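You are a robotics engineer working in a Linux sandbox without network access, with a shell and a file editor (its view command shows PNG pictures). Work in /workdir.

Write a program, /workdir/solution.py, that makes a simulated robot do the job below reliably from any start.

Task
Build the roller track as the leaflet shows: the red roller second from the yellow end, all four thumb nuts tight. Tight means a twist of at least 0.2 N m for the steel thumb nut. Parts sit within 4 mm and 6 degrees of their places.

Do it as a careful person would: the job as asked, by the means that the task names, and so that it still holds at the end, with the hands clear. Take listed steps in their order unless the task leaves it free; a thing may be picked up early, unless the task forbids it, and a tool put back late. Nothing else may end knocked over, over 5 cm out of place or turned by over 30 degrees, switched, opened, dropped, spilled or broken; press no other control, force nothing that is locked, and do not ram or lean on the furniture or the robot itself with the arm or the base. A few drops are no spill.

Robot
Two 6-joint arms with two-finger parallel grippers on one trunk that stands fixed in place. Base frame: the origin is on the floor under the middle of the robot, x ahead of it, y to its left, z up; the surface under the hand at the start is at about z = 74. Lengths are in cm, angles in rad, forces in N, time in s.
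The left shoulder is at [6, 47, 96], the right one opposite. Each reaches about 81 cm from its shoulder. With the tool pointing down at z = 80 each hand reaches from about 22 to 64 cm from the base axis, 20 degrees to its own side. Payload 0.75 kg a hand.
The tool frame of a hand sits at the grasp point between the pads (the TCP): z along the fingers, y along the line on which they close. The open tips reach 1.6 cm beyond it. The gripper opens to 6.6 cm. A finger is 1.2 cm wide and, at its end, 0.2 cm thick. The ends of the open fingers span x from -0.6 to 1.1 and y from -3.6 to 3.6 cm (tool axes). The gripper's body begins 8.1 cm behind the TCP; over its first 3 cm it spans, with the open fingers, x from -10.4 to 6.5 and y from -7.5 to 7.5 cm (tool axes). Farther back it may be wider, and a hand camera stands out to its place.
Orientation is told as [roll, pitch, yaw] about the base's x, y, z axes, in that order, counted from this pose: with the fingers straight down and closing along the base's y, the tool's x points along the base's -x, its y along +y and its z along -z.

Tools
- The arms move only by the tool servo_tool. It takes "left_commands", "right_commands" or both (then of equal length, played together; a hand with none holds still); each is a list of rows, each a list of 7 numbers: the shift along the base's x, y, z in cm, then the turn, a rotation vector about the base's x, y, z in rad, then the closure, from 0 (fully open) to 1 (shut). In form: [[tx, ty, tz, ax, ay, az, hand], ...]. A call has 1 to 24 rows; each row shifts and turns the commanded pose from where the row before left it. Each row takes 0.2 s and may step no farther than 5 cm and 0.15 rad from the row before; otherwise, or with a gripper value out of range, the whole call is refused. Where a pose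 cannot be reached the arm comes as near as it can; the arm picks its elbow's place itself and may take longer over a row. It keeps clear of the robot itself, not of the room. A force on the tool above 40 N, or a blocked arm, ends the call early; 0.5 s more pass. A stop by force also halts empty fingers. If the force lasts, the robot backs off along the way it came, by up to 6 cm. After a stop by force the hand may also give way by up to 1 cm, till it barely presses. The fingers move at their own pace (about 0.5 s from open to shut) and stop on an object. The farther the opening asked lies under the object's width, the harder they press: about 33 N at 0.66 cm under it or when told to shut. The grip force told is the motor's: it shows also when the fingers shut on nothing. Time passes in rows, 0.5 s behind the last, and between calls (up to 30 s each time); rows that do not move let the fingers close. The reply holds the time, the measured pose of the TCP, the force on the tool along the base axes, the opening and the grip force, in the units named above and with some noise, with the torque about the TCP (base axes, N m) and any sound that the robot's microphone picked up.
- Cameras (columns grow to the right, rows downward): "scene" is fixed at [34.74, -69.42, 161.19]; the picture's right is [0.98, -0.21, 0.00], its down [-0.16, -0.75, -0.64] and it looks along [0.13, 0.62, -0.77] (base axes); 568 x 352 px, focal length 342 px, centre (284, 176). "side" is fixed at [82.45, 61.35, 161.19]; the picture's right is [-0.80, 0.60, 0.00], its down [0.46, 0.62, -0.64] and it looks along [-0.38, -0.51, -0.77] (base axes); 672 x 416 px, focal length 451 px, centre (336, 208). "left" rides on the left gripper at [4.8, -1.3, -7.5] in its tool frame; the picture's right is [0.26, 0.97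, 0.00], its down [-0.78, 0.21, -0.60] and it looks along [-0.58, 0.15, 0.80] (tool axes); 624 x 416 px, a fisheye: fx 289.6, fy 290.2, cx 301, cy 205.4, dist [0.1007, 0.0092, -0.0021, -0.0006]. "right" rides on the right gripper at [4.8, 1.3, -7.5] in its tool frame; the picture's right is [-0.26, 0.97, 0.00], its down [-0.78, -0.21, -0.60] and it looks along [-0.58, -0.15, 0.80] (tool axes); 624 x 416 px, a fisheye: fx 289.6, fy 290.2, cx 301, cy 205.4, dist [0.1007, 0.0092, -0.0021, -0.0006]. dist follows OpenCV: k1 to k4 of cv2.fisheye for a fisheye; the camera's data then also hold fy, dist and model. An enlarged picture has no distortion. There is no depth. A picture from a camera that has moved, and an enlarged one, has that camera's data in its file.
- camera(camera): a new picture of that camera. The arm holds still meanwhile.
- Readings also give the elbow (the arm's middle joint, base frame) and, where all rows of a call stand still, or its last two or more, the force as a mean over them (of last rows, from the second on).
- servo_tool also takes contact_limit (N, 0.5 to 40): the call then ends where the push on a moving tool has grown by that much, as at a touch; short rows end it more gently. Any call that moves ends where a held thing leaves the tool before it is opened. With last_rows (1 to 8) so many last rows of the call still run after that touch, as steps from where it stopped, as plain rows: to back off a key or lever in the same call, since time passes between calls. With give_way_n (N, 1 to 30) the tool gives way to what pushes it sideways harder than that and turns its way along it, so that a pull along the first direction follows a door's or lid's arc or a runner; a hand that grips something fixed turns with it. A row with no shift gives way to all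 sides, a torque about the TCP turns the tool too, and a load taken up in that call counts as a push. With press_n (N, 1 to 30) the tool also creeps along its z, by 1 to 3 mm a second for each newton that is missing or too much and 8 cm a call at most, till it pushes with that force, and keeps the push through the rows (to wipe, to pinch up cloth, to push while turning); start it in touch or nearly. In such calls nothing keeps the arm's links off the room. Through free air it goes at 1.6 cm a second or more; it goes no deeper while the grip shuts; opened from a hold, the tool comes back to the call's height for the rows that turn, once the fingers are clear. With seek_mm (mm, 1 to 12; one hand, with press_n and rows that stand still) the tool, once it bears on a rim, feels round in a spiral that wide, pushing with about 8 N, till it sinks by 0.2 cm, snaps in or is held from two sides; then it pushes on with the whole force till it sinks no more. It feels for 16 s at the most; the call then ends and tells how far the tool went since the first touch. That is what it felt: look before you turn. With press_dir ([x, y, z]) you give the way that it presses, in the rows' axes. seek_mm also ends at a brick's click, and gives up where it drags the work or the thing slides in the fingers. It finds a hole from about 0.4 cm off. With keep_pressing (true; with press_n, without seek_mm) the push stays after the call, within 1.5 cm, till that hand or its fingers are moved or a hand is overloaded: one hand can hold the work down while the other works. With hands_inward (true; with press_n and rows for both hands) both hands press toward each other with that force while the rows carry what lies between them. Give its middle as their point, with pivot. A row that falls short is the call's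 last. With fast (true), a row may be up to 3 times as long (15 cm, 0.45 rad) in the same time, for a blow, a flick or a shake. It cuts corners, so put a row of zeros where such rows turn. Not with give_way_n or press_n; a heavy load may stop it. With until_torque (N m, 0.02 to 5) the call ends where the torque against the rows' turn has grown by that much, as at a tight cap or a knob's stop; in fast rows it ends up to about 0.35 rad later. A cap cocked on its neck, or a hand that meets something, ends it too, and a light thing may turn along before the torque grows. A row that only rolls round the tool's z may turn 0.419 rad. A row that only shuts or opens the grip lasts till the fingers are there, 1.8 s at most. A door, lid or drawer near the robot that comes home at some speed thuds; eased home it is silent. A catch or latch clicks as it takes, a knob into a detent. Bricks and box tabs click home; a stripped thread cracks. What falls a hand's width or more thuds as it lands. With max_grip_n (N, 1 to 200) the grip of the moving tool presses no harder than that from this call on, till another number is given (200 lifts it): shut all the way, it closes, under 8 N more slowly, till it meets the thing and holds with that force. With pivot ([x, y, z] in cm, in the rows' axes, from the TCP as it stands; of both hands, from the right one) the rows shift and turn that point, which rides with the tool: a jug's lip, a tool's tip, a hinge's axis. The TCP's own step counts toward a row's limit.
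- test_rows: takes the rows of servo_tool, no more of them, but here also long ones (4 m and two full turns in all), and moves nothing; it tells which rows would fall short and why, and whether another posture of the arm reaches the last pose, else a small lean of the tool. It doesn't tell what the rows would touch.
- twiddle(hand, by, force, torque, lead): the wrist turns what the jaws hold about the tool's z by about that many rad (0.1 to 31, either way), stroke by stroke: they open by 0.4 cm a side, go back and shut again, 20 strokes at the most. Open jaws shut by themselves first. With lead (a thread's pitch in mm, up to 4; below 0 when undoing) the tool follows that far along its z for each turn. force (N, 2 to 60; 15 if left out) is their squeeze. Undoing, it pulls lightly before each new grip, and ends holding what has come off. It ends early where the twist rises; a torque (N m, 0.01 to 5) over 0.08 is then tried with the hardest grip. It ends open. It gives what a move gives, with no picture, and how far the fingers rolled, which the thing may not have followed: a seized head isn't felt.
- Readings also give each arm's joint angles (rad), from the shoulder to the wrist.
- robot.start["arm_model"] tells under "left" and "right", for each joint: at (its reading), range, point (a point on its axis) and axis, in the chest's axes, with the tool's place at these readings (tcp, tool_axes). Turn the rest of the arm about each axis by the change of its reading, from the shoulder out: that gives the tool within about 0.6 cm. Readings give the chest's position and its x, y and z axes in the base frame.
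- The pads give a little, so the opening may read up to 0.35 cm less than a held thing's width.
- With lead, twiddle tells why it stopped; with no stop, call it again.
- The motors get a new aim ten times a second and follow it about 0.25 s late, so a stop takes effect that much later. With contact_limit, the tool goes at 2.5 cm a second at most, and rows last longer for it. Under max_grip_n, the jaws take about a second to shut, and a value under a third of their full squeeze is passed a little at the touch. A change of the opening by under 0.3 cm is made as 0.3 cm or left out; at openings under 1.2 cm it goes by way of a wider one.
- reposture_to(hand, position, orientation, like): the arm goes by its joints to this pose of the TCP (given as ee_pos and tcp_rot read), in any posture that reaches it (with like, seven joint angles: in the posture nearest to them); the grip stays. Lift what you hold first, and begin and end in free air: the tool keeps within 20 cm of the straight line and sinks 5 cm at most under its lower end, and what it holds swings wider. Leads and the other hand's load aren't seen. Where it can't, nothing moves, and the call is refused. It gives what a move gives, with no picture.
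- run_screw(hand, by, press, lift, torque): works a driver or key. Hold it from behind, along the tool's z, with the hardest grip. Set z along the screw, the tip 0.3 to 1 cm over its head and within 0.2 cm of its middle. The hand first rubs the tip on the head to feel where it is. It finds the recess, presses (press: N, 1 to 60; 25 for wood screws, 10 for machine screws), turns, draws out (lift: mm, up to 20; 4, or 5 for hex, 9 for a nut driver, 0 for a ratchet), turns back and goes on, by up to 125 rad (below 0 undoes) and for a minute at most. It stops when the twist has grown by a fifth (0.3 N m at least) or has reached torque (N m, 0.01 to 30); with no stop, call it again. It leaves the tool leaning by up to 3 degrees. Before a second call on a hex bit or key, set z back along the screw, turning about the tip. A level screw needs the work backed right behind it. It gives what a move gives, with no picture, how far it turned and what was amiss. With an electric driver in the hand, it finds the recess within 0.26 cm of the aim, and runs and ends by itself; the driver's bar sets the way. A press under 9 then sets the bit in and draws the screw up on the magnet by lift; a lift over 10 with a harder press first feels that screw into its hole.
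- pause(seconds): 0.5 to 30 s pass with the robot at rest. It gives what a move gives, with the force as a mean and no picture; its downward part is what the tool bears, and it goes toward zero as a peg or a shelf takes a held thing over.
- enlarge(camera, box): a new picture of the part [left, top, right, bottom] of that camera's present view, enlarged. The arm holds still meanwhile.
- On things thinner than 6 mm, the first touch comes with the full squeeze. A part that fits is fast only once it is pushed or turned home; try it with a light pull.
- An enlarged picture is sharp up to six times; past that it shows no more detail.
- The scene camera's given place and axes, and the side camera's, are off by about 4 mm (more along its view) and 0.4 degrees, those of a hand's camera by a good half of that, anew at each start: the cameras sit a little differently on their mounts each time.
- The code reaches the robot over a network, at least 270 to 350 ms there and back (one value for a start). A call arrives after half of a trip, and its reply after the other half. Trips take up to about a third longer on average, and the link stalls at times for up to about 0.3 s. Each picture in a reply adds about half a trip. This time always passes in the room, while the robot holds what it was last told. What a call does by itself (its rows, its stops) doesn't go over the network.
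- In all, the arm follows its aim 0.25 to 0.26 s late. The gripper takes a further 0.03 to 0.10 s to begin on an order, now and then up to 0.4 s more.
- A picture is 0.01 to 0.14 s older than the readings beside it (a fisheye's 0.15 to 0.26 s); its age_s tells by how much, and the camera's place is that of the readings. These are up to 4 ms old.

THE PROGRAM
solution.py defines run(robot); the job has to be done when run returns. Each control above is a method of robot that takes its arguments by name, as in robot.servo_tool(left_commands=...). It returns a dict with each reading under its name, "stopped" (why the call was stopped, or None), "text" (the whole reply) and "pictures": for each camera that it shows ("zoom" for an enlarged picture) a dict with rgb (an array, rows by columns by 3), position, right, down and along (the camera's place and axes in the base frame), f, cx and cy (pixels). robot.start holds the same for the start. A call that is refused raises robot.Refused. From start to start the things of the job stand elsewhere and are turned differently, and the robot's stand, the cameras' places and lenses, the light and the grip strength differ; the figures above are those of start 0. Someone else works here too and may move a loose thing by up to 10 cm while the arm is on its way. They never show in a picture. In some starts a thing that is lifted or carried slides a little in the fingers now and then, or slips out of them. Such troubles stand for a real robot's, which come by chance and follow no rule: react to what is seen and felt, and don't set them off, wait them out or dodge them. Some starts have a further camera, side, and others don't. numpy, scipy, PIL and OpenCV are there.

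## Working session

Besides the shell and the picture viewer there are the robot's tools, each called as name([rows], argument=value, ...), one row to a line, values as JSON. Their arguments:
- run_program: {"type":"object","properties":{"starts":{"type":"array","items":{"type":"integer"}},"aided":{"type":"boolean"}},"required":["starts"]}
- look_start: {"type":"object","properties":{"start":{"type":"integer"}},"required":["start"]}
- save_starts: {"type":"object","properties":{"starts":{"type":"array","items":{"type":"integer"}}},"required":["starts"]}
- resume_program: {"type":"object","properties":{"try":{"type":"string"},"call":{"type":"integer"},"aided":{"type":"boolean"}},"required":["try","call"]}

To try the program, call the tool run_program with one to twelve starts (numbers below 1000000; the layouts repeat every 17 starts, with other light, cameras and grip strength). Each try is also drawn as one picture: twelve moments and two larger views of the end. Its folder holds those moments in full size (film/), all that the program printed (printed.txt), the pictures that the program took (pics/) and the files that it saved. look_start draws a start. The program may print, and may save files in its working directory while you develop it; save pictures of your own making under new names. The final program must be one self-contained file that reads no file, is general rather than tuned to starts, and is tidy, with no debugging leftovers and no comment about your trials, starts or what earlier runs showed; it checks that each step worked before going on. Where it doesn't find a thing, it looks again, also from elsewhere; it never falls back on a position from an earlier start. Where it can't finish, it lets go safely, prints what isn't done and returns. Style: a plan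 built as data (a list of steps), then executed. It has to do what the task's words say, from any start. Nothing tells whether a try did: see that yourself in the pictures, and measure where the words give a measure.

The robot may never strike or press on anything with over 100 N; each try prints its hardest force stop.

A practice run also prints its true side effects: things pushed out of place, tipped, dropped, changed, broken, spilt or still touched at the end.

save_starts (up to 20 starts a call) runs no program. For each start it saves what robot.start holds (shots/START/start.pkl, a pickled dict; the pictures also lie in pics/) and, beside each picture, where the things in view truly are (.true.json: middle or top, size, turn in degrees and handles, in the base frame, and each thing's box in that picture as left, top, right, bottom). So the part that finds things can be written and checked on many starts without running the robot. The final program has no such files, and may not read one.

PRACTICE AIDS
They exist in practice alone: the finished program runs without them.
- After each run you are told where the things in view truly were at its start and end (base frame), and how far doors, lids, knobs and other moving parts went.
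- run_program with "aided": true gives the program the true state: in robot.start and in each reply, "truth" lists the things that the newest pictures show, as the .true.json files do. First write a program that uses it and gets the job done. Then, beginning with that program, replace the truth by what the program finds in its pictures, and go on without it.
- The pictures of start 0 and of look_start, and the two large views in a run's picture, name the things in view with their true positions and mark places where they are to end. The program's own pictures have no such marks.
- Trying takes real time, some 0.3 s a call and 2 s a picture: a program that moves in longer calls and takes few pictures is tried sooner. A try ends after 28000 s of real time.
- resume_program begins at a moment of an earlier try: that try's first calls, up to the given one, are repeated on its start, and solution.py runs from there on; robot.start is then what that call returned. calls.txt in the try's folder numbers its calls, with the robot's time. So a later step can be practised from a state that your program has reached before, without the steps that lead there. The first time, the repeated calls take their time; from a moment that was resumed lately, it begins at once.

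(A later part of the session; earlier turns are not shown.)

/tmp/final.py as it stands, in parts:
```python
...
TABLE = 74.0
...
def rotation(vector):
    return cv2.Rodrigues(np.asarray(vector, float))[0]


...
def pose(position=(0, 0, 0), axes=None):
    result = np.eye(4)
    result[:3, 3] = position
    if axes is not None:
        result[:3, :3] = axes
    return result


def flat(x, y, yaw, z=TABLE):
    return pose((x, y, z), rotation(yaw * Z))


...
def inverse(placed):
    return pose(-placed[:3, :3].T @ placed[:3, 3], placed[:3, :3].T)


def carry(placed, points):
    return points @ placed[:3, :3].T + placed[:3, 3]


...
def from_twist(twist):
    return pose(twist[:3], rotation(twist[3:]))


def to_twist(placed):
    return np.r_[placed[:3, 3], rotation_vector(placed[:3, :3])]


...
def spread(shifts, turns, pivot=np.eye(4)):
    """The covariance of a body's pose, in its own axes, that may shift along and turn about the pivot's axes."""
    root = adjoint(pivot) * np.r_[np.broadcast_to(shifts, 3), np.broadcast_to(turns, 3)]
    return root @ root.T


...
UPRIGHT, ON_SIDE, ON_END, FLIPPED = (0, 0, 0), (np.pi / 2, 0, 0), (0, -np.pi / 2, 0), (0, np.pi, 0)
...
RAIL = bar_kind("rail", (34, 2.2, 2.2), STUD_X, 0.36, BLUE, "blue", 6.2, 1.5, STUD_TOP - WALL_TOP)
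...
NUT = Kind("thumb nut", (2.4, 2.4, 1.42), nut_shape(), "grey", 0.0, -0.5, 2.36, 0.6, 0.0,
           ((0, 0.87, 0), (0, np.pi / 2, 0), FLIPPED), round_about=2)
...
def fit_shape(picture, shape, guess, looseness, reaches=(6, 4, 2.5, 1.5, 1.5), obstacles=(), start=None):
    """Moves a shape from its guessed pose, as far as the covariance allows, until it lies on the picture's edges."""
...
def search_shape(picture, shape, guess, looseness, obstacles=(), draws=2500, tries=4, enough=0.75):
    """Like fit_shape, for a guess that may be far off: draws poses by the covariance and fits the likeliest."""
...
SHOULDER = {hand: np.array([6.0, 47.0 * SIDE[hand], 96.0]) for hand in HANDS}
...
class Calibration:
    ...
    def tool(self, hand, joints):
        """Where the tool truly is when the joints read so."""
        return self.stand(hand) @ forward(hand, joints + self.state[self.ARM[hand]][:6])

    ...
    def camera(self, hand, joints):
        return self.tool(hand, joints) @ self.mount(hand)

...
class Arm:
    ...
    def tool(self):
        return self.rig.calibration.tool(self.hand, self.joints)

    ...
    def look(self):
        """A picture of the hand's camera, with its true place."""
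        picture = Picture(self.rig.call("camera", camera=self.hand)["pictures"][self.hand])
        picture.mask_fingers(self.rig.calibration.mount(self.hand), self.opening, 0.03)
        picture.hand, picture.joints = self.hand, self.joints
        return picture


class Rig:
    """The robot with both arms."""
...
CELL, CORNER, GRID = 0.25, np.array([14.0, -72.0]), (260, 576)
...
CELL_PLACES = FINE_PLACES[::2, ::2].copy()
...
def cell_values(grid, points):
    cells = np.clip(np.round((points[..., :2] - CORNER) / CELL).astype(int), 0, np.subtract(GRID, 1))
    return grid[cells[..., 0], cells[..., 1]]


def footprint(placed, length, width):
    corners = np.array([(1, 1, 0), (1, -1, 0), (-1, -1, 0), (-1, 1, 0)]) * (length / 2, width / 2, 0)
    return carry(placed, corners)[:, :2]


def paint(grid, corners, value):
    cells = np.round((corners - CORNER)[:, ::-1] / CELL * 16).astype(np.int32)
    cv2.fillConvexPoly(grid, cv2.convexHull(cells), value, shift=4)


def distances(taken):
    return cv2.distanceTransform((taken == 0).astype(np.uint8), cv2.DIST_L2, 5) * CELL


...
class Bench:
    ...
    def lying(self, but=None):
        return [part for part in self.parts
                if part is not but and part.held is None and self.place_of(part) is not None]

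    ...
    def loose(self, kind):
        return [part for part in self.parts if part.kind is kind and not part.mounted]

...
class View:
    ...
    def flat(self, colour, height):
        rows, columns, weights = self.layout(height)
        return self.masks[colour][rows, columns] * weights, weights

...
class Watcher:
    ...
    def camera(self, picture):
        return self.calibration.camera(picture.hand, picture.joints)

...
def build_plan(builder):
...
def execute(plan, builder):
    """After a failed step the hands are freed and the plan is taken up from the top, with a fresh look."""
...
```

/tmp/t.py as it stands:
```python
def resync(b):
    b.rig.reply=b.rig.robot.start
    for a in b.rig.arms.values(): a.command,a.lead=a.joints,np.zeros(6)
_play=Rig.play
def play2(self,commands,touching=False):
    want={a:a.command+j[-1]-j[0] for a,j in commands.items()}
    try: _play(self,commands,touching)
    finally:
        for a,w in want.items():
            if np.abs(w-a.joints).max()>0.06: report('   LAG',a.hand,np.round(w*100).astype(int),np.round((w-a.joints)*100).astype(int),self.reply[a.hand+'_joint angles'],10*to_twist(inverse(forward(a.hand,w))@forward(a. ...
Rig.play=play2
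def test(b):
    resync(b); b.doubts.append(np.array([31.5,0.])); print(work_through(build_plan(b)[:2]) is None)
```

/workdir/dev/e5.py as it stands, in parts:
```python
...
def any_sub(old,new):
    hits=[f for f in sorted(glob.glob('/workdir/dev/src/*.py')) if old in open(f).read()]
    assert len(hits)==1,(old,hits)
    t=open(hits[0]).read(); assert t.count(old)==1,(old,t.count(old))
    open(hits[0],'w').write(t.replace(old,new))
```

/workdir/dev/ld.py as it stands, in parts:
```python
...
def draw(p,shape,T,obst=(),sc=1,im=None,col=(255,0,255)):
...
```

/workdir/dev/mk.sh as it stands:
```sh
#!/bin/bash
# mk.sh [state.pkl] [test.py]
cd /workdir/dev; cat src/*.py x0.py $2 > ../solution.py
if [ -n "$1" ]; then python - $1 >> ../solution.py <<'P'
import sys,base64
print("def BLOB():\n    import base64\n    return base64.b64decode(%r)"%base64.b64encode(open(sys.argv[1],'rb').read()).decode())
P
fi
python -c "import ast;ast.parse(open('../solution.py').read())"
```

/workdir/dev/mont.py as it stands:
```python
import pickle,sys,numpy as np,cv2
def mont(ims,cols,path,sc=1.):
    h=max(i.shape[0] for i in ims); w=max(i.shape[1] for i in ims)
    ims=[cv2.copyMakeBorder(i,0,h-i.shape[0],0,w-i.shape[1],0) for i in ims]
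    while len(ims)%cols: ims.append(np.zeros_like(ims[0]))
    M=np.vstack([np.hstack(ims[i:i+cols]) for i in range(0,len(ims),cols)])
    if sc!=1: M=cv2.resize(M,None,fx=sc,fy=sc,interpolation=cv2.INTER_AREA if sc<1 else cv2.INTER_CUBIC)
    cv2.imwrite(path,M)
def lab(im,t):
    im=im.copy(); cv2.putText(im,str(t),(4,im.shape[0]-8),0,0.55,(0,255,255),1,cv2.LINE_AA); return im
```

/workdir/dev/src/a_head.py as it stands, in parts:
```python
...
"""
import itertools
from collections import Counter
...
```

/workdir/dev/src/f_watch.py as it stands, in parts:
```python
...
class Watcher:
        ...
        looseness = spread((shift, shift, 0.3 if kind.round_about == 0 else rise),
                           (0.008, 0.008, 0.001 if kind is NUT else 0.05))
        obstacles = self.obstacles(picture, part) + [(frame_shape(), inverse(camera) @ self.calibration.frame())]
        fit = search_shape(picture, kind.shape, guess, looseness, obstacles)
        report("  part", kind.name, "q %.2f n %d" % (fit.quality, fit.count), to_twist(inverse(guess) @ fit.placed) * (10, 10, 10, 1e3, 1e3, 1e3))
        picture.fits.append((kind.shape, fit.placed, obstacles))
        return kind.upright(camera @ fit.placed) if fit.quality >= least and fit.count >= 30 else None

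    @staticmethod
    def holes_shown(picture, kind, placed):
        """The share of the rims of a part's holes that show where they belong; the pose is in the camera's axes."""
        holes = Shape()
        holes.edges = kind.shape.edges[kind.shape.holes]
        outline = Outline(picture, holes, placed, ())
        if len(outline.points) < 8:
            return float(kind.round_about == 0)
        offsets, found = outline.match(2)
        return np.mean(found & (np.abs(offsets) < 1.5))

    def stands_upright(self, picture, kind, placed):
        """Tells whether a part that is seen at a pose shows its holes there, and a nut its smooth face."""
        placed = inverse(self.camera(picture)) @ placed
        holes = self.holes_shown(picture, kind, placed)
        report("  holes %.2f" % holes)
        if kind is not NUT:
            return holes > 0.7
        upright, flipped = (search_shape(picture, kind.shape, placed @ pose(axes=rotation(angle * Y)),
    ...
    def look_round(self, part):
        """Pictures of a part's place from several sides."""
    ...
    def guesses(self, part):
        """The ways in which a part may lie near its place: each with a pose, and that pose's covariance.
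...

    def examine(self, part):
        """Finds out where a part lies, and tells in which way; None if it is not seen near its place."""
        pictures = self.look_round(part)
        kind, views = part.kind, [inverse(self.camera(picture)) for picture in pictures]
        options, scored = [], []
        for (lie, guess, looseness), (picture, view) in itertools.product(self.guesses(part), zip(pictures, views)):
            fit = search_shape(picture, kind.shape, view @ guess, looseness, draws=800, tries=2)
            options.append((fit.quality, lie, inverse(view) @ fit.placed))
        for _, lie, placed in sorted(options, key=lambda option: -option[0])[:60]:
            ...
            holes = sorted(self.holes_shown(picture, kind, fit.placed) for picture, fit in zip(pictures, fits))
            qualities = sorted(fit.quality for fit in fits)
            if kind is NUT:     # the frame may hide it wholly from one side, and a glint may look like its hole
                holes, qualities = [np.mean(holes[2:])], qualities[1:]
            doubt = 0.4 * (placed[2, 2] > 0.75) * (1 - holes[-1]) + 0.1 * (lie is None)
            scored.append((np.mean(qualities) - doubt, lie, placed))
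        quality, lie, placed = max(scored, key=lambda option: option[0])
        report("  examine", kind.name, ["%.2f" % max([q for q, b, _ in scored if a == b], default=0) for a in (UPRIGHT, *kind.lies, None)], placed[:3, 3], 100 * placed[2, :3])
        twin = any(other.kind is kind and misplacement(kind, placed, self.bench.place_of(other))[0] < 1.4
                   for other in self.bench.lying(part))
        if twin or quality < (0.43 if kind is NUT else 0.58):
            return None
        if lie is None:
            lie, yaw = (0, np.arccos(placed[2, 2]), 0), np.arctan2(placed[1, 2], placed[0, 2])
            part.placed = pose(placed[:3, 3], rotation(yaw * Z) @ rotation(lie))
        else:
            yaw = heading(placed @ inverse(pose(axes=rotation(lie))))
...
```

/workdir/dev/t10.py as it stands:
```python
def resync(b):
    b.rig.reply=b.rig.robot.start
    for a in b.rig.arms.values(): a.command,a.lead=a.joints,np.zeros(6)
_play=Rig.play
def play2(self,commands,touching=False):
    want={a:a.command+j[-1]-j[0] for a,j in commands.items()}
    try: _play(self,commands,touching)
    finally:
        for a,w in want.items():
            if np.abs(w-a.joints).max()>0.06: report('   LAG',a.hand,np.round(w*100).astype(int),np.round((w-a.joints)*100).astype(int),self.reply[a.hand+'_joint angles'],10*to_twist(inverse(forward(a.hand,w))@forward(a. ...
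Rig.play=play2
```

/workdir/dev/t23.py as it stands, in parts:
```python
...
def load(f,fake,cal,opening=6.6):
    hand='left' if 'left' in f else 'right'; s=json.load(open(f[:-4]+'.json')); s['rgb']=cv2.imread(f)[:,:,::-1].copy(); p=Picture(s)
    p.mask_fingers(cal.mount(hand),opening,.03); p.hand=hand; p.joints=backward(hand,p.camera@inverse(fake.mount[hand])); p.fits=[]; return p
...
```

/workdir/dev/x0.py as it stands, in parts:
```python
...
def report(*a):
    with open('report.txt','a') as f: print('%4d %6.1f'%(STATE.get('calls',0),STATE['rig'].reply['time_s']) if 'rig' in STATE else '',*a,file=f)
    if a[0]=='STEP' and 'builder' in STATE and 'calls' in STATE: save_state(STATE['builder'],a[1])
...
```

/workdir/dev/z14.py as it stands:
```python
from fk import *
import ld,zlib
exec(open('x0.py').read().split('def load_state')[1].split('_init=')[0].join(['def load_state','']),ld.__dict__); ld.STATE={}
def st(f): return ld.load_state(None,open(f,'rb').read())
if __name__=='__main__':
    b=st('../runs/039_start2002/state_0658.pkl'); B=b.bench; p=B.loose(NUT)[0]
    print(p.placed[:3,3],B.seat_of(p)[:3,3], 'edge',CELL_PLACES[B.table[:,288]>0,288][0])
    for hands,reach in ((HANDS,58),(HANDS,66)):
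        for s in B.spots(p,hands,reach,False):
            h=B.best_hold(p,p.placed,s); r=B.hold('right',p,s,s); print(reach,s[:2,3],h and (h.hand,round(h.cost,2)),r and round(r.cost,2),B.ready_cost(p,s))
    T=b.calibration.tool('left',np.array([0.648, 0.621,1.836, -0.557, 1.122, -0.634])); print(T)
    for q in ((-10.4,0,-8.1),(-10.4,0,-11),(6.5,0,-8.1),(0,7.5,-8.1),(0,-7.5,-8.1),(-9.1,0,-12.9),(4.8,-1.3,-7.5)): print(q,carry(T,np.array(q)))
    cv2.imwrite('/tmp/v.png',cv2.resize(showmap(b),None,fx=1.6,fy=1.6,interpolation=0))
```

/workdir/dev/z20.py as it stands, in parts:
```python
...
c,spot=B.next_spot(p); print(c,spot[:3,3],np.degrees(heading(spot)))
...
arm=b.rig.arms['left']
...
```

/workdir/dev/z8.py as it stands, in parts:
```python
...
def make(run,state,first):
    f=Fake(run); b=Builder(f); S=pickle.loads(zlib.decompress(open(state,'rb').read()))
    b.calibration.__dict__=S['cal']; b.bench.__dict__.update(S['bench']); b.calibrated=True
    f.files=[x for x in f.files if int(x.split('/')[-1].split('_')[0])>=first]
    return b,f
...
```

```bash
cd /workdir/dev; sed -n '/^class Outline/,$p' src/c_vision.py | head -170; sed -n '/^def bar_shape/,/^def /p' src/b_shapes.py
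```

```text
class Outline:
    """The edges of a shape as they should appear in a picture."""

    def __init__(self, picture, shape, placed, obstacles):
        self.picture = picture
        points, along, off, cue = shape.seen_from(inverse(placed)[:3, 3])
        in_camera = carry(placed, points)
        pixels = picture.project(in_camera)
        keep = picture.shows(pixels) & (in_camera[:, 2] > 0.5)
        for obstacle, where in obstacles:
            keep &= ~obstacle.hides(carry(inverse(where), in_camera), inverse(where)[:3, 3])
        self.points, self.cue, self.pixels = points[keep], cue[keep], pixels[keep]
        self.along = unit(picture.project(carry(placed, self.points + 0.01 * along[keep])) - self.pixels)
        across = self.along[:, ::-1] * (-1, 1)
        outward = picture.project(carry(placed, self.points + 0.01 * off[keep])) - self.pixels
        self.across = across * np.where(dot(across, outward) < 0, -1, 1)[:, None]

    def profiles(self, reach):
        """Across each edge: the offsets, how well the change there suits the cue, and how strong it is."""
        offsets = np.arange(-reach - 2, reach + 2.01, 0.5)
        line = self.pixels[:, None] + offsets[:, None] * self.across[:, None]
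        colours = sum(self.picture.sample(line + step * self.along[:, None]) for step in (-1.3, 0, 1.3)) / 3
        fall = colours[:, :-4] - colours[:, 4:]
        relative = fall / (colours[:, :-4] + colours[:, 4:] + 24) * 2
        suits = np.where(self.cue.any(axis=1)[:, None], dot(relative, self.cue[:, None]),
                         np.linalg.norm(relative, axis=2) / 2)
        return offsets[2:-2], suits, np.linalg.norm(fall, axis=2)

    def match(self, reach):
        """For each edge point, how far off the most likely edge in the picture lies, and whether there is one."""
        offsets, suits, strength = self.profiles(reach)
        signal = strength if reach <= 2 else suits
        peak = (signal[:, 1:-1] >= signal[:, :-2]) & (signal[:, 1:-1] > signal[:, 2:]) & (suits[:, 1:-1] > 0.04)
        score = peak * np.sqrt(np.clip(suits[:, 1:-1], 0, 0.5)) * np.exp(-(offsets[1:-1] / reach) ** 2)
        best, rows = score.argmax(axis=1), np.arange(len(score))
        before, at, after = (signal[rows, best + step] for step in range(3))
        found = score[rows, best] > 0
        return offsets[best + 1] + found * 0.25 * (before - after) / np.minimum(before - 2 * at + after, -1e-6), found


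def pixel_slopes(picture, placed, points):
    """How the pixels of a body's points move with a twist of that body."""
    here = picture.project(carry(placed, points))
    nudged = [picture.project(carry(placed @ from_twist(step), points)) for step in np.eye(6) * 1e-4]
    return np.stack([there - here for there in nudged], axis=-1) / 1e-4


def fit_shape(picture, shape, guess, looseness, reaches=(6, 4, 2.5, 1.5, 1.5), obstacles=(), start=None):
    """Moves a shape from its guessed pose, as far as the covariance allows, until it lies on the picture's edges."""
    prior = np.linalg.inv(looseness)
    placed = guess if start is None else start
    for reach in reaches:
        outline = Outline(picture, shape, placed, obstacles)
        if len(outline.points) < 12:
            return Fit(guess, np.zeros((6, 6)), 0.0, 0)
        offsets, found = outline.match(reach)
        points, across = outline.points[found], outline.across[found]
        slopes = np.einsum("pij,pi->pj", pixel_slopes(picture, placed, points), across)
        miss, scale = -offsets[found], max(0.5, 0.35 * reach)
        strayed, step = to_twist(inverse(guess) @ placed), np.zeros(6)
        for _ in range(5):
            weights = 1 / (1 + ((miss + slopes @ step) / scale) ** 2) ** 2 / (2 * scale) ** 2
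            information = (slopes.T * weights) @ slopes
            step = -np.linalg.solve(information + prior, (slopes.T * weights) @ miss + prior @ strayed)
        placed = placed @ from_twist(step)
    hits = np.sum(np.abs(miss + slopes @ step) < 1.0)
    return Fit(placed, information, hits / len(found), len(found))


def search_shape(picture, shape, guess, looseness, obstacles=(), draws=2500, tries=4, enough=0.75):
    """Like fit_shape, for a guess that may be far off: draws poses by the covariance and fits the likeliest."""
    outline = Outline(picture, shape, guess, obstacles)
    if len(outline.points) < 12:
        return Fit(guess, np.zeros((6, 6)), 0.0, 0)
    few = np.linspace(0, len(outline.points) - 1, min(len(outline.points), 220)).astype(int)
    slopes = pixel_slopes(picture, guess, outline.points[few]) @ np.linalg.cholesky(looseness)
    width = np.sqrt(np.mean(np.sum(slopes ** 2, axis=(1, 2))))
    if width < 2.5:
        return fit_shape(picture, shape, guess, looseness, obstacles=obstacles)
    random = np.random.default_rng(0)
    steps = 1.3 * random.normal(size=(draws, 6))
    for blur, keep in ((max(1.5, width / 7), 40), (max(1.2, width / 14), 12), (1.0, 12)):
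        pixels = outline.pixels[few] + np.einsum("pij,dj->dpi", slopes, steps)
        score = picture.edge_score(pixels, outline.across[few], outline.cue[few], blur) - 0.001 * dot(steps, steps)
        likeliest = np.argsort(-score)[:keep]
        found, places = steps[likeliest], pixels[likeliest]
        steps = np.r_[found, np.repeat(found, 400 // keep + 20, axis=0)]
        steps[keep:] += random.normal(size=steps[keep:].shape) * 0.9 * blur / width
    best, tried = None, []
    for step, place in zip(found, places):
        if len(tried) < tries and all(np.abs(place - other).mean() > 2 for other in tried):
            tried.append(place)
            start = guess @ from_twist(np.linalg.cholesky(looseness) @ step)
            fit = fit_shape(picture, shape, guess, looseness, (7, 5, 3.5, 2.5, 1.5, 1.5), obstacles, start)
            best = fit if best is None or fit.quality > best.quality else best
            if best.quality > enough:
                break
    return best
def bar_shape(size, hole_x, hole_radius, cue):
    """A bar along x with two upright holes."""
    shape = Shape()
    x, y, z = np.divide(size, 2)
    shape.boxes.append(((-x, -y, -z), (x, y, z)))
    shape.top((-x, -y), (x, y, z), cue, ANY if cue == DARK else LIGHT)
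    for sign in (-1, 1):
        shape.ring(np.array([sign * hole_x, 0, z]), Z, hole_radius, "hole", LIGHT)
        shape.line((-x, sign * y, -z), (x, sign * y, -z), sign * Y, -Z, cue, gap=0.9)
        shape.line((sign * x, -y, -z), (sign * x, y, -z), sign * X, -Z, cue, gap=0.6)
        for other in (-1, 1):
            shape.line((sign * x, other * y, -z), (sign * x, other * y, z), sign * X, other * Y, cue, ANY, gap=0.5)
    return shape


def roller_shape(cue):
```

```bash
cd /workdir/dev; cat > z23.py <<'E'
from z14 import *
from z8 import make
import ld
ld.Rig.play=lambda *a,**k:None
def setup(first):
    b,f=make('042_start3005','old/s3005.pkl',first)
    cal,bench,places,doubts,files=pickle.load(open('/tmp/st.pkl','rb'))
    b.calibration.__dict__=cal; b.bench.__dict__.update(bench)
    for p,q in zip(b.bench.parts,places): p.placed=q
    return b,f
if __name__=='__main__':
  ims=[]
  for first in (191,233):
    b,f=setup(first); p=b.bench.loose(RAIL)[0]
    P=[b.rig.arms['left'].look() for _ in range(4)]
    T=flat(39.8,17.6,np.radians(116),77.3)@pose(axes=rotation(ON_SIDE))
    for pic in P:
        v=inverse(b.camera(pic)); fit=search_shape(pic,RAIL.shape,v@T,spread(0.3,0.03))
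        f2=fit_shape(pic,RAIL.shape,v@T,spread(0.1,0.03),(3,2,1.5))
        print(first,'%.2f %.2f'%(fit.quality,f2.quality),fit.count,to_twist(inverse(v@T)@fit.placed)); ims.append(draw(pic,RAIL.shape,fit.placed))
  cv2.imwrite('/tmp/v.png',np.vstack([np.hstack(ims[4+i:4+i+2]) for i in (0,2)]))
E
time python z23.py
```

```text
191 0.56 0.54 178 [ 0.16 -0.04 -0.19 -0.    0.    0.  ]
191 0.69 0.91 183 [ 0.03  0.16 -0.2   0.03 -0.    0.02]
191 0.72 0.73 76 [ 0.13 -0.05 -0.18 -0.    0.    0.01]
191 0.85 0.84 112 [ 0.06  0.01 -0.17 -0.01  0.    0.  ]
233 0.59 0.06 145 [ 0.12 -0.04 -0.19 -0.01  0.    0.  ]
233 0.96 0.96 99 [ 0.14 -0.01 -0.2  -0.    0.    0.  ]
233 0.73 0.72 86 [ 0.1  -0.02 -0.17  0.    0.01  0.  ]
233 0.75 0.74 124 [ 0.06 -0.01 -0.19 -0.    0.    0.01]
real	0m2.029s
user	0m1.964s
sys	0m0.172s
```

View /tmp/v.png

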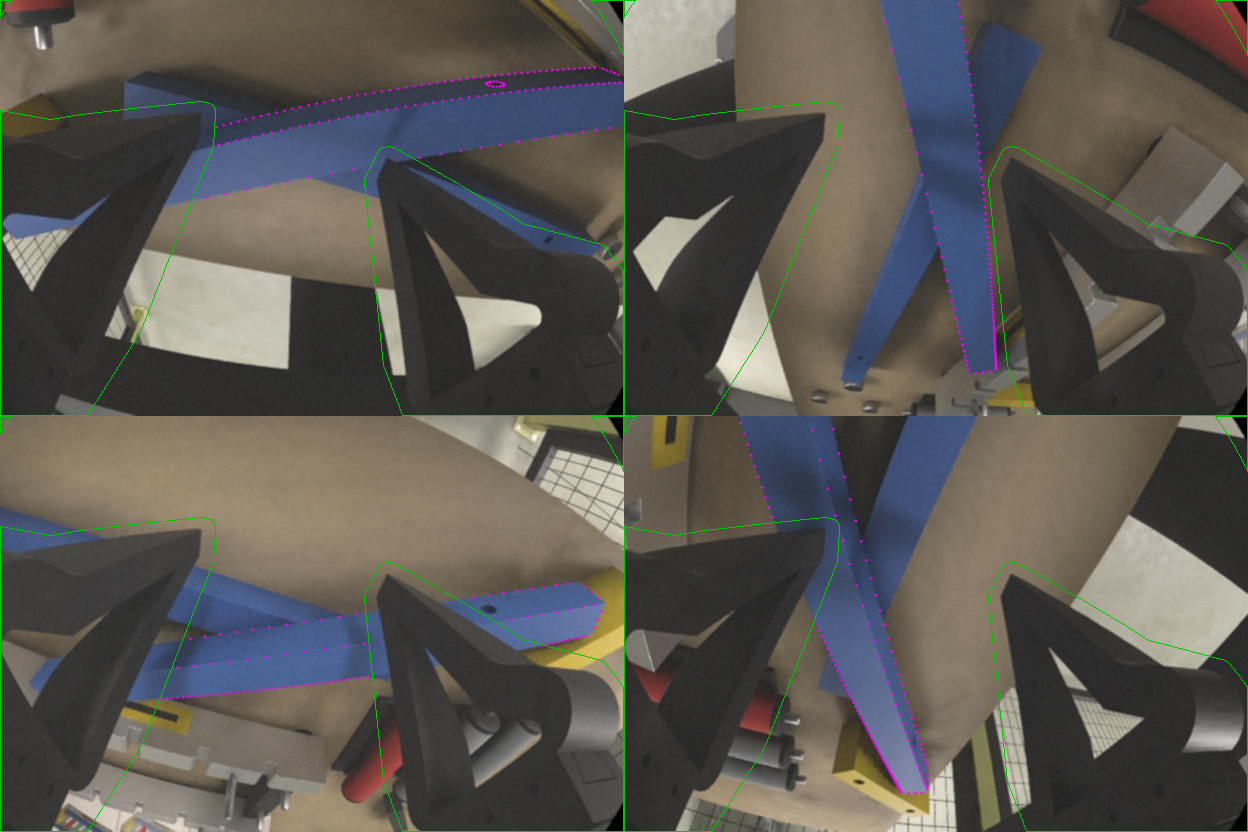

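```bash
cd /workdir/dev; cp -r src old/src_final3; cat e5.py | head -20; cat > /tmp/p.py <<'E'
import sys; sys.path.insert(0,'/workdir/dev')
import glob
def any_sub(old,new):
    hits=[f for f in glob.glob('/workdir/dev/src/*.py') if old in open(f).read()]
    assert len(hits)==1 and open(hits[0]).read().count(old)==1,(hits,old)
    s=open(hits[0]).read(); open(hits[0],'w').write(s.replace(old,new))
E
cat > /tmp/q.py <<'E'
from p import any_sub
any_sub('''def search_shape(picture, shape, guess, looseness, obstacles=()''','''def fit_jointly(pictures, views, shape, placed):
    """Moves a shape until it suits several pictures at once; the views turn the base's axes into each camera's."""
    looseness, unmodelled = spread(0.3, 0.04), spread(0.05, 0.004)
    for reaches in ((7, 5, 3.5, 2.5), (4, 2.5, 1.5)):
        information, pull = 0.1 * np.linalg.inv(looseness), np.zeros(6)
        for picture, view in zip(pictures, views):
            fit = fit_shape(picture, shape, view @ placed, looseness, reaches)
            weight = fit.quality ** 3 * fit.information @ np.linalg.inv(np.eye(6) + unmodelled @ fit.information)
            information, pull = information + weight, pull + weight @ to_twist(inverse(view @ placed) @ fit.placed)
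        placed = placed @ from_twist(np.linalg.solve(information, pull))
    return placed


def search_shape(picture, shape, guess, looseness, obstacles=()''')
s=open('/workdir/dev/src/f_watch.py').read()
a=s.index('    def examine(self, part):'); b=s.index('        twin = any(')
any_sub(s[a:b],'''    def best_guess(self, kind, guesses, pictures):
        """Fits each guess to each picture; gives the fit that suits all pictures best: its score, lie and pose."""
        def scored(lie, placed):
            fits = [fit_shape(picture, kind.shape, view @ placed, spread(0.1, 0.03), (3, 2, 1.5))
                    for picture, view in zip(pictures, views)]
            holes = sorted(self.holes_shown(picture, kind, fit.placed) for picture, fit in zip(pictures, fits))
            qualities = sorted(fit.quality for fit in fits)
            if kind is NUT:     # the frame may hide it wholly from one side, and a glint may look like its hole
                holes, qualities = [np.mean(holes[2:])], qualities[1:]
            doubt = 0.4 * (placed[2, 2] > 0.75) * (1 - holes[-1]) + 0.1 * (lie is None)
            return np.mean(qualities) - doubt, lie, placed

        views, options = [inverse(self.camera(picture)) for picture in pictures], []
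        for (lie, guess, looseness), (picture, view) in itertools.product(guesses, zip(pictures, views)):
            fit = search_shape(picture, kind.shape, view @ guess, looseness, draws=800, tries=2)
            options.append((fit.quality, lie, inverse(view) @ fit.placed))
        options = [scored(*option[1:]) for option in heapq.nlargest(60, options, key=lambda option: option[0])]
        if kind is not NUT:
            options += [scored(lie, fit_jointly(pictures, views, kind.shape, placed))
                        for _, lie, placed in heapq.nlargest(10, options, key=lambda option: option[0])]
        report("  best", kind.name, ["%.2f" % max([q for q, b, _ in options if a == b], default=0) for a in (UPRIGHT, *kind.lies, None)])
        return max(options, key=lambda option: option[0])

    def examine(self, part):
        """Finds out where a part lies, and tells in which way; None if it is not seen near its place."""
        kind, pictures = part.kind, self.look_round(part)
        quality, lie, placed = first = self.best_guess(kind, self.guesses(part), pictures)
        if kind is not NUT and quality > 0.3:
            second = self.best_guess(kind, self.guesses_along(kind, lie, placed), pictures)
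            quality, lie, placed = max(first, second, key=lambda option: option[0])
        report("  examine", kind.name, "%.2f" % quality, lie, placed[:3, 3], 100 * placed[2, :3])
''')
any_sub('''    def best_guess(self, kind''','''    @staticmethod
    def guesses_along(kind, lie, placed):
        """Like guesses, for a long part of which it is known on which line it lies."""
        level = placed @ inverse(pose(axes=rotation(lie)))
        for along, (yaw, other) in itertools.product(np.linspace(-0.12, 0.12, 5) * kind.size[0],
                                                     [(0, UPRIGHT), *itertools.product((0, np.pi), kind.lies)]):
            if other == lie or kind.size[1] == kind.size[2]:
                tip = pose(axes=rotation(other))
                yield other, level @ flat(along, 0, yaw, 0) @ tip, spread((0.8, 0.15, 0.15), 0.02, inverse(tip))

    def best_guess(self, kind''')
any_sub('import itertools','import heapq\nimport itertools')
E
cd /tmp && python q.py; cd /workdir/dev; cat > z24.py <<'E'
from z23 import *
import time
for first in map(int,sys.argv[1:]):
    b,f=setup(first); p=b.bench.loose(RAIL)[0]; P=[];T=[]
    for _ in range(4): P.append(b.rig.arms['left'].look()); T.append(b.rig.arms['left'].tool[:2,3])
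    b.look_round=lambda part:P
    p.placed=flat(*np.mean(T,axis=0),np.radians(115),75.1); t=time.time()
    print(first,p.placed[:2,3],b.examine(p),'%.0f s'%(time.time()-t))
E
(python z24.py 191 202 213 223 > /tmp/a.txt & python z24.py 233 270 280 321 > /tmp/b.txt; wait); cat /tmp/a.txt /tmp/b.txt
```

```text
import glob
def any_sub(old,new):
    hits=[f for f in sorted(glob.glob('/workdir/dev/src/*.py')) if old in open(f).read()]
    assert len(hits)==1,(old,hits)
    t=open(hits[0]).read(); assert t.count(old)==1,(old,t.count(old))
    open(hits[0],'w').write(t.replace(old,new))
  best rail ['0.25', '0.64', '0.00']
  best rail ['0.39', '0.76', '0.00']
  examine rail 0.76 (1.5707963267948966, 0, 0) [39.57 17.79 77.38] [ 0.34 99.98 -1.98]
191 [37.8  20.75] (1.5707963267948966, 0, 0) 27 s
  best rail ['0.34', '0.61', '0.00']
  best rail ['0.35', '0.72', '0.00']
  examine rail 0.72 (1.5707963267948966, 0, 0) [39.6  17.62 77.29] [-0.69 99.83 -5.73]
202 [41.02 15.38] (1.5707963267948966, 0, 0) 27 s
  best rail ['0.05', '0.05', '0.00']
  examine rail 0.05 (0, 0, 0) [34.9   7.35 75.34] [-0.73 -3.61 99.93]
213 [36.94  8.43] None 21 s
  best rail ['0.00', '0.27', '0.00']
  examine rail 0.27 (1.5707963267948966, 0, 0) [39.43 12.33 77.61] [  0.23  97.56 -21.94]
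223 [37.07 11.13] None 21 s
  best rail ['0.45', '0.76', '0.00']
  best rail ['0.45', '0.76', '0.00']
  examine rail 0.76 (1.5707963267948966, 0, 0) [39.56 17.59 77.21] [-0.11 99.99  1.56]
233 [37.56 16.43] (1.5707963267948966, 0, 0) 26 s
  best rail ['0.37', '0.69', '0.00']
  best rail ['0.40', '0.77', '0.00']
  examine rail 0.77 (1.5707963267948966, 0, 0) [39.54 17.8  77.29] [  0.13 100.    -0.2 ]
270 [37.81 19.7 ] (1.5707963267948966, 0, 0) 26 s
  best rail ['0.40', '0.66', '0.00']
  best rail ['0.41', '0.79', '0.00']
  examine rail 0.79 (1.5707963267948966, 0, 0) [39.6  17.53 77.33] [-0.55 99.99 -0.99]
280 [38.43 19.92] (1.5707963267948966, 0, 0) 26 s
  best rail ['0.39', '0.77', '0.00']
  best rail ['0.39', '0.77', '0.00']
  examine rail 0.77 (1.5707963267948966, 0, 0) [39.53 17.79 77.3 ] [  0.01 100.    -0.25]
321 [37.9  19.38] (1.5707963267948966, 0, 0) 26 s
```

```bash
cd /workdir/dev; cat z17.py; cat > /tmp/q.py <<'E'
from p import any_sub
any_sub('''CLEARANCE = 1.8
''','''CLEARANCE = 1.8
PLATE_EDGE, PLATE_TOP = 16.8, 83.5      # of the plate that carries the arms
''')
any_sub('''    """By how much the wrist and its motor come too near to the edge of the plate that carries the arms."""
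    x, _, z = carry(tool, np.array([(-0.8, 0, -10.5), (-9.1, 0, -12.9)])).T
    return max(0.0, *((9.3, 4.5) - np.hypot(np.maximum(x - 16.8, 0), np.maximum(np.abs(z - 82.5) - 1, 0))))
''','''    """By how much the wrist and its motor come too near to the edge of the plate that carries the arms."""
    x, _, z = carry(tool, np.array([(-0.8, 0, -10.5), (-9.1, 0, -12.9)])).T
    return max(0.0, *((9.3, 4.5) - np.hypot(np.maximum(x - PLATE_EDGE, 0), np.maximum(z - PLATE_TOP, 0))))
''')
any_sub('''    @staticmethod
    def propped(''','''    def free_rollers(self, but):
        """The cells of the rollers that lie on the bare table, where a touch would set them rolling."""
        cells = np.zeros(GRID, np.uint8)
        for part in self.lying(but):
            if part.kind.round_about == 0 and not part.mounted and cell_values(self.ground, part.placed[:3, 3]) == TABLE:
                paint(cells, footprint(part.placed, *part.kind.size[:2]), 1)
        return cells

    @staticmethod
    def propped(''')
any_sub('''        heights = cv2.dilate(self.heights(), cv2.getStructuringElement(cv2.MORPH_ELLIPSE, (15, 15)))
''','''        heights = np.where(CELL_PLACES[..., 0] < PLATE_EDGE, PLATE_TOP, self.heights() + 2 * self.free_rollers(part))
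        heights = cv2.dilate(heights, cv2.getStructuringElement(cv2.MORPH_ELLIPSE, (15, 15)))
''')
any_sub('''            cramped = np.maximum(0, 24 - np.linalg.norm(places[:, :2] - SHOULDER[arm.hand][:2], axis=1))
''','''            spans = np.linalg.norm([(carry(tool, hull) - SHOULDER[arm.hand])[:, :2] for tool in tools], axis=2)
            cramped = np.maximum(0, np.maximum(24 - spans.mean(axis=1), 15 - spans.min(axis=1)))
''')
any_sub('''        cost = 0.02 * np.linalg.norm(middles - part.placed[:2, 3], axis=1) \\
''','''        way = np.linspace(part.placed[:2, 3], middles, 6)[2:]
        berth = cell_values(distances(self.free_rollers(part)), way).min(axis=0) - length / 2
        cost = 0.02 * np.linalg.norm(middles - part.placed[:2, 3], axis=1) + 0.08 * np.maximum(5 - berth, 0) \\
''')
E
cd /tmp && python q.py; cd /workdir/dev; sed -i 's/s\*14\./s*17./' z20.py; python z20.py | tail -52 | cut -c1-100
```

```text
from t25 import *
def one(run):
    b,P,T=first(run); ld.report=lambda *a:None
    b.follow_leads=lambda p,l:print("LEADS",run,p.kind.name); b.take_stock(P); B=b.bench; bad=[]; log=[]
    for p in B.parts:
        cs=[t['centre'] for t in T if sv.NAMES.get(t['name']) is p.kind]
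        e=np.nan if p.placed is None or not cs else np.linalg.norm(np.array(cs)-p.placed[:3,3],axis=1).min()
        if not e<1.0: bad.append((p.kind.name,round(float(e),1)))
    def tr(part,target):
        h=B.best_hold(part,part.placed,target); log.append('%s%.1f'%(part.kind.name[0],h.cost)); part.placed=target
    b.transfer=tr
    try:
        B.plan_drag()
        for k in (RAIL, END_STOP, ENTRY_BLOCK, NUT, RED_ROLLER, PLAIN_ROLLER): b.lay_ready(k)
        wg=[B.tool_cost(h,b.calibration.frame()@b.wall_grip(h),B.heights(),hand_points(3.8)) for h in HANDS]; log.append('| wall %.1f %.1f |'%tuple(wg))
        b.calibration.put_frame(B.way[-1],.1,.01); B.lane[:]=0
        for p in B.parts:
            b.make_ready(p); log.append('M%.1f'%B.best_hold(p,p.placed,B.seat_of(p),True).cost); p.mounted=True
    except Trouble as t: log.append('TROUBLE '+str(t))
    return run,bad,' '.join(log)
if __name__=='__main__':
    runs=[r for r in sorted(os.listdir('/workdir/runs')) if r[:3] in('022','023')][:17]
    with Pool(2) as p:
        for r in p.imap(one,runs): print(*r,flush=True)
       [ 1.  ,  0.02,  0.  , 13.21],
       [ 0.  ,  0.  , -1.  , 76.55],
       [ 0.  ,  0.  ,  0.  ,  1.  ]]), leave=array([[-0.87, -0.5 ,  0.  , 40.67],
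       [-0.5 ,  0.87,  0.  , 60.1 ],
       [ 0.  ,  0.  , -1.  , 76.55],
       [ 0.  ,  0.  ,  0.  ,  1.  ]]))
  part rail q 1.00 n 148 [ 1.25 -0.06  1.56 -0.58 -4.63 -0.17]
  held rail q 0.86 n 153 [ 0.48  0.01 -0.24 -0.7   0.81 -0.39] [0.36 0.   1.47] holes 1.00
[[ 1.   -0.01 -0.    0.36]
 [-0.01 -1.   -0.    0.  ]
 [-0.    0.   -1.    1.47]
 [ 0.    0.    0.    1.  ]]
[30.7 13.2 83.7] [array([31. , -3.4, 81. ]), array([30.4, 30.6, 81.2])]
[31.2 13.9 85.7] [array([31.9, -2.7, 83. ]), array([30.3, 31.2, 83.2])]
[32.3 15.5 87.7] [array([34.2, -1. , 85. ]), array([30.2, 32.7, 85.2])]
[33.2 17.2 87.7] [array([36.4,  0.8, 85. ]), array([29.9, 34.2, 85.2])]
[34.2 18.8 87.7] [array([38.5,  2.8, 85. ]), array([29.6, 35.6, 85.2])]
[35.  20.5 87.7] [array([40.5,  4.8, 85. ]), array([29.3, 36.9, 85.2])]
[35.7 22.2 86.8] [array([42.4,  6.9, 84.2]), array([28.8, 38.1, 84.4])]
[36.4 23.9 87. ] [array([44.1,  9.1, 84.3]), array([28.4, 39.3, 84.5])]
[37.  25.6 87.1] [array([45.8, 11.4, 84.4]), array([27.9, 40.3, 84.6])]
[37.6 27.2 87.1] [array([47.3, 13.7, 84.5]), array([27.4, 41.3, 84.6])]
[38.1 28.9 87.1] [array([48.8, 16.1, 84.5]), array([26.9, 42.2, 84.6])]
[38.6 30.5 87.1] [array([50.1, 18.6, 84.5]), array([26.4, 43. , 84.6])]
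[39.  32.1 85.1] [array([51.4, 21.1, 82.5]), array([26. , 43.7, 82.6])]
[39.3 33.7 84.7] [array([52.5, 23.6, 82.1]), array([25.6, 44.3, 82.2])]
[39.7 35.3 84.7] [array([53.6, 26.2, 82.1]), array([25.2, 44.9, 82.2])]
[40.  36.9 84.7] [array([54.5, 28.8, 82.1]), array([24.8, 45.4, 82.2])]
[40.3 38.5 84.7] [array([55.3, 31.5, 82.1]), array([24.5, 45.9, 82.2])]
[40.5 40.1 83.3] [array([56.1, 34.2, 80.6]), array([24.3, 46.3, 80.8])]
[40.8 41.7 83.2] [array([56.7, 36.9, 80.6]), array([24.1, 46.7, 80.7])]
[41.  43.2 83.2] [array([57.2, 39.6, 80.6]), array([24. , 47. , 80.7])]
[41.1 44.8 83.1] [array([57.6, 42.4, 80.5]), array([24. , 47.4, 80.6])]
[41.3 46.4 83.1] [array([57.9, 45.2, 80.5]), array([24. , 47.7, 80.6])]
[41.4 48.  83.1] [array([58. , 48. , 80.5]), array([24. , 48.1, 80.6])]
[41.5 49.6 83. ] [array([58.1, 50.8, 80.4]), array([24.1, 48.4, 80.5])]
[41.5 51.3 84.6] [array([58. , 53.6, 82. ]), array([24.3, 48.8, 82. ])]
[41.5 52.9 84.6] [array([57.7, 56.4, 82. ]), array([24.5, 49.2, 82. ])]
[41.4 54.5 84.6] [array([57.4, 59.2, 82. ]), array([24.7, 49.6, 82. ])]
[41.3 56.2 84.6] [array([56.8, 62. , 82. ]), array([25. , 50.1, 82. ])]
[41.1 57.9 84.6] [array([56.2, 64.8, 82. ]), array([25.3, 50.6, 82. ])]
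[40.8 59.5 84.4] [array([55.4, 67.5, 81.8]), array([25.6, 51.1, 81.8])]
[40.7 60.1 82.4] [array([55. , 68.5, 79.8]), array([25.7, 51.3, 79.8])]
  held rail q 0.85 n 156 [ -0.23   0.25   1.1   -4.38 102.47   6.19] [0.36 0.03 1.56] holes 1.00
[[ 0.99  0.   -0.1   0.36]
 [ 0.   -1.   -0.01  0.03]
 [-0.1   0.01 -0.99  1.56]
 [ 0.    0.    0.    1.  ]]
[[-0.86  0.5   0.1  40.09]
 [-0.5  -0.86  0.05 59.83]
 [ 0.11 -0.01  0.99 76.92]
 [ 0.    0.    0.    1.  ]]
```

```bash
cd /workdir/dev; cat > /tmp/q.py <<'E'
from p import any_sub
any_sub('''        way = np.linspace(part.placed[:2, 3], middles, 6)[2:]
        berth = cell_values(distances(self.free_rollers(part)), way).min(axis=0) - length / 2
        cost = 0.02 * np.linalg.norm(middles - part.placed[:2, 3], axis=1) + 0.08 * np.maximum(5 - berth, 0) \\
''','''        cost = 0.02 * np.linalg.norm(middles - part.placed[:2, 3], axis=1) + self.rolling_risk(part, middles) \\
''')
any_sub('''    def spots(self, part''','''    def rolling_risk(self, part, goals):
        """The cost of carrying a part to each of these points, for the free rollers that it would pass."""
        gaps = cell_values(distances(self.free_rollers(part)), np.linspace(part.placed[:2, 3], goals, 6)[2:])
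        return 0.06 * np.maximum(part.kind.size[0] / 2 + 4 - gaps.min(axis=0), 0)

    def spots(self, part''')
any_sub('''options.append((first.cost + onward, spot))''','''options.append((first.cost + onward + self.rolling_risk(part, spot[:2, 3]), spot))''')
E
cd /tmp && python q.py; cd /workdir/dev; python z20.py | sed -n 15,16p; time python z17.py
```

```text
0.9748208820612987 [39.  60.  75.1] 29.999999999999996
Hold(cost=np.float64(0.10145227328480316), hand='left', take=array([[-0.02,  1.  , -0.  , 30.78],
022_start404 [] r0.0 r0.0 e0.1 e0.0 t0.0 t0.0 t1.8 | wall 0.2 0.3 | M0.2 M0.0 M0.1 M0.1 M0.0 M0.0 M0.1 M0.5 M0.1 M0.2 M0.2 M0.0 M0.0 M0.0
022_start405 [] r0.1 r0.1 e0.1 e0.0 t0.0 t0.0 t0.0 t0.0 | wall 0.2 0.3 | M0.3 M0.1 M0.1 M0.2 M0.0 M0.0 M0.0 M0.4 M0.1 M0.3 M0.0 M0.0 M0.0 M0.0
022_start406 [] r0.0 r0.0 e0.1 e0.1 t0.1 t0.0 t0.0 t0.0 | wall 0.3 0.3 | M0.2 M0.0 M0.1 M0.1 M0.1 M0.0 M0.1 M0.1 M0.1 M0.1 M0.0 M0.0 M0.0 M0.0
022_start407 [] r0.0 r0.0 e0.2 e0.0 t0.1 t0.0 t0.1 t0.1 | wall 0.3 0.2 | M0.2 M0.1 M0.1 M0.1 M0.0 M0.0 M0.0 M0.6 M0.1 M0.1 M0.0 M0.2 M0.5 M0.3
022_start408 [('red roller', 1.1)] r0.0 r0.0 e0.0 e0.0 t0.0 t0.0 t0.0 t0.0 | wall 0.3 0.2 | M0.3 M0.0 M0.0 M0.1 M0.1 M0.0 M0.0 M0.0 M0.1 M0.1 M0.0 M0.0 M0.5 M0.1
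022_start409 [] r0.0 r0.0 e0.1 e0.0 t0.1 t0.0 t0.0 t0.0 | wall 0.3 0.2 | M0.3 M0.0 M0.0 M0.1 M0.1 M0.0 M0.0 M0.1 M0.1 M0.1 M0.0 M0.0 M0.0 M0.2
022_start410 [] r0.1 r1.1 e0.2 e0.1 t0.1 t0.0 t0.1 | wall 0.2 0.3 | M0.1 M0.1 M0.1 M0.1 M0.0 M0.0 M0.1 M0.7 M0.1 M0.3 M0.2 M0.2 M0.0 M0.0
022_start411 [] r0.0 r0.0 e0.3 e0.1 t0.0 t0.1 t0.0 t0.1 | wall 0.2 0.3 | M0.1 M0.0 M0.1 M0.1 M0.1 M0.1 M0.1 M0.1 M0.1 M0.1 M0.0 M0.6 M0.3 M0.1
022_start412 [] r0.1 r0.3 e0.1 e0.0 t0.0 t0.0 t0.0 t0.1 | wall 0.2 0.3 | M0.3 M0.1 M0.2 M0.5 M0.0 M0.0 M0.0 M0.1 M0.1 M0.5 M0.1 M0.0 M0.0 M0.0
022_start413 [] r0.0 r0.0 e0.0 e0.0 t0.0 t0.0 t0.0 t0.0 r0.1 | wall 0.3 0.2 | M0.3 M0.1 M0.1 M0.1 M0.0 M0.1 M0.0 M0.1 M0.1 M0.3 M0.0 M0.0 M0.5 M0.1
022_start414 [('red roller', 1.0), ('plain roller', 1.2), ('plain roller', 1.4), ('entry block', 1.1)] r0.0 r0.0 e0.1 e0.0 t0.1 t0.0 t0.0 t0.0 | wall 0.3 0.2 | M0.3 M0.0 M0.0 M0.0 M0.1 M0.0 M0.1 M0.3 M0.1 M0.3 M0.0 M0.0 M0.0 M0.2
022_start415 [] r0.4 r0.6 e0.2 e0.0 t0.5 t0.1 t0.1 | wall 0.2 0.3 | M0.1 M0.0 M0.1 M0.1 M0.0 M0.0 M0.0 M0.8 M0.1 M0.1 M0.2 M0.4 M0.1 M0.3
023_start416 [] r0.0 r0.0 e0.1 e0.0 t0.1 t0.0 t0.0 t0.1 | wall 0.2 0.3 | M0.1 M0.0 M0.1 M0.1 M0.1 M0.0 M0.1 M0.6 M0.1 M0.1 M0.2 M0.0 M0.0 M0.0
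023_start417 [('red roller', 1.2), ('plain roller', 1.0), ('plain roller', 1.1), ('plain roller', 1.2), ('plain roller', 1.2), ('end stop', 1.1), ('entry block', 1.1)] r0.0 r0.0 e0.1 e0.1 t0.1 t0.0 t0.0 t0.0 | wall 0.2 0.3 | M0.2 M0.0 M0.1 M0.1 M0.1 M0.1 M0.1 M0.1 M0.1 M0.1 M0.0 M0.0 M0.2 M0.7
023_start418 [] r0.1 r0.6 e0.1 e0.1 t0.3 t0.0 | wall 0.3 0.3 | M0.3 M0.0 M0.1 M0.1 M0.1 M0.0 M0.1 M0.1 M0.1 M0.1 M0.6 M0.0 M0.3 M0.7
023_start419 [] r0.4 r0.6 e0.1 e0.0 t0.0 t0.0 t0.0 t0.0 | wall 0.2 0.2 | M0.3 M0.0 M0.1 M0.3 M0.0 M0.1 M0.0 M0.1 M0.1 M0.3 M0.0 M0.0 M0.1 M0.0
023_start420 [] r0.0 r0.0 e0.1 e0.0 t0.2 t0.0 t0.1 t0.1 | wall 0.2 0.3 | M0.2 M0.0 M0.1 M0.1 M0.1 M0.0 M0.0 M0.1 M0.1 M0.1 M0.1 M0.0 M0.1 M0.0
real	4m18.556s
user	8m5.420s
sys	0m3.517s
```

```bash
cd /workdir/dev; cat t10.py > /tmp/t.py; cat >> /tmp/t.py <<'E'
def test(b):
    resync(b); b.doubts += [np.array([31.,8]), np.array([40.,18])]
    plan = build_plan(b)[:4]
    execute(plan, b)
E
./mk.sh old/s3005.pkl /tmp/t.py; tail -c 1500 x0.py
```

```text
__.update({**q,'kind':p.kind,'holder':b.rig.arms.get(q['holder'])})
    b.unsure=None if S.get('unsure') is None else b.bench.parts[S['unsure']]; b.doubts=S.get('doubts',[]); b.misses=S.get('misses',[])
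    STATE.update(calls=S['calls'],builder=b,rig=b.rig,tag=S['tag']); return b
_init=Builder.__init__
def init2(self,robot): _init(self,robot); STATE['builder']=self
Builder.__init__=init2
_run=run
def run(robot):
    t0=time.time()
    try:
        if 'BLOB' in globals():
            b=load_state(robot,BLOB()); plan=build_plan(b); i=[s.title for s in plan].index(STATE['tag']) if STATE['tag'] not in('free the hands','x') else None
            if 'test' in globals(): test(b)
            else:
                f=work_through(plan[i:]) if i is not None else 1
                work_through([Step("free the hands", b.free_hands)])
                if f: print(execute(plan,b))
        else: _run(robot)
    except Exception: report(traceback.format_exc()); print(traceback.format_exc()[-600:])
    flush(); print('end real %.0f cpu %.0f calls %d'%(time.time()-t0,time.process_time(),STATE.get('calls',0)))
_roll=Arm.roll
def roll2(self,angle,step=0.4,rest=0,**stop):
    r=_roll(self,angle,step,rest,**stop); R=self.rig.reply
    with open('rolls.txt','a') as f: print(STATE['calls'],self.hand,rest,self.closure,'%.4f %.4f'%(angle,wrapped(angle+SIDE[self.hand]*self.joints[5])),R[self.hand+'_ft_torque'][2],self.opening,R[self.hand+'_gripper_force'],int(bool(r)),file=f)
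    return r
Arm.roll=roll2
```

resume_program(try="042_start3005", call=131)

```text
start 3005: the program ran to its end; ended at 565 s after 99 calls; force stops 0; side effects: none; picture: runs/044_start3005/film.png
truly, at the start (base frame, cm): track frame middle [58.7, 5.3, 78.0], turned -97.0 degrees; plain roller middle [50.4, 40.9, 76.1], turned -87.0 degrees; plain roller middle [50.7, 34.9, 76.1], turned -87.0 degrees; plain roller middle [53.3, -19.1, 76.1], turned -85.0 degrees; plain roller middle [53.8, -25.0, 76.1], turned -85.0 degrees; brake roller middle [51.0, 28.9, 76.1], turned -87.0 degrees; plain roller middle [54.3, -31.0, 76.1], turned -85.0 degrees; guide rail middle [31.2, 8.3, 75.1], turned -92.0 degrees; guide rail middle [38.7, 7.3, 75.1], turned -96.0 degrees; end stop middle [34.4, 34.5, 76.3], turned 46.0 degrees; entry block middle [68.2, 40.6, 75.3], turned -55.0 degrees; steel thumb nut middle [37.5, -13.8, 74.7], turned 36.0 degrees; steel thumb nut middle [33.1, -22.1, 74.7], turned 52.0 degrees; steel thumb nut middle [40.6, -23.3, 74.7], turned -158.0 degrees; steel thumb nut middle [53.3, -39.0, 74.7], turned 150.0 degrees; roller rest middle [53.8, -25.0, 74.5], turned -85.0 degrees
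truly, at the end (base frame, cm): track frame middle [58.7, 5.3, 78.0], turned -97.0 degrees; plain roller middle [50.4, 40.9, 76.1], turned -87.0 degrees; plain roller middle [50.7, 34.9, 76.1], turned -87.0 degrees; plain roller middle [53.3, -19.1, 76.1], turned -85.0 degrees; plain roller middle [53.8, -25.0, 76.1], turned -85.0 degrees; brake roller middle [51.0, 28.9, 76.1], turned -87.0 degrees; plain roller middle [54.3, -31.0, 76.1], turned -85.0 degrees; guide rail middle [53.5, 50.3, 75.1], turned -9.0 degrees; guide rail middle [57.4, 56.9, 75.1], turned 0.0 degrees; end stop middle [34.4, 34.5, 76.3], turned 46.0 degrees; entry block middle [68.2, 40.6, 75.3], turned -55.0 degrees; steel thumb nut middle [37.5, -13.8, 74.7], turned 36.0 degrees; steel thumb nut middle [33.1, -22.1, 74.7], turned 52.0 degrees; steel thumb nut middle [40.6, -23.3, 74.7], turned -158.0 degrees; steel thumb nut middle [53.3, -39.0, 74.7], turned 150.0 degrees; roller rest middle [50.7, 34.9, 74.5], turned -87.0 degrees
end real 460 cpu 97 calls 99
```

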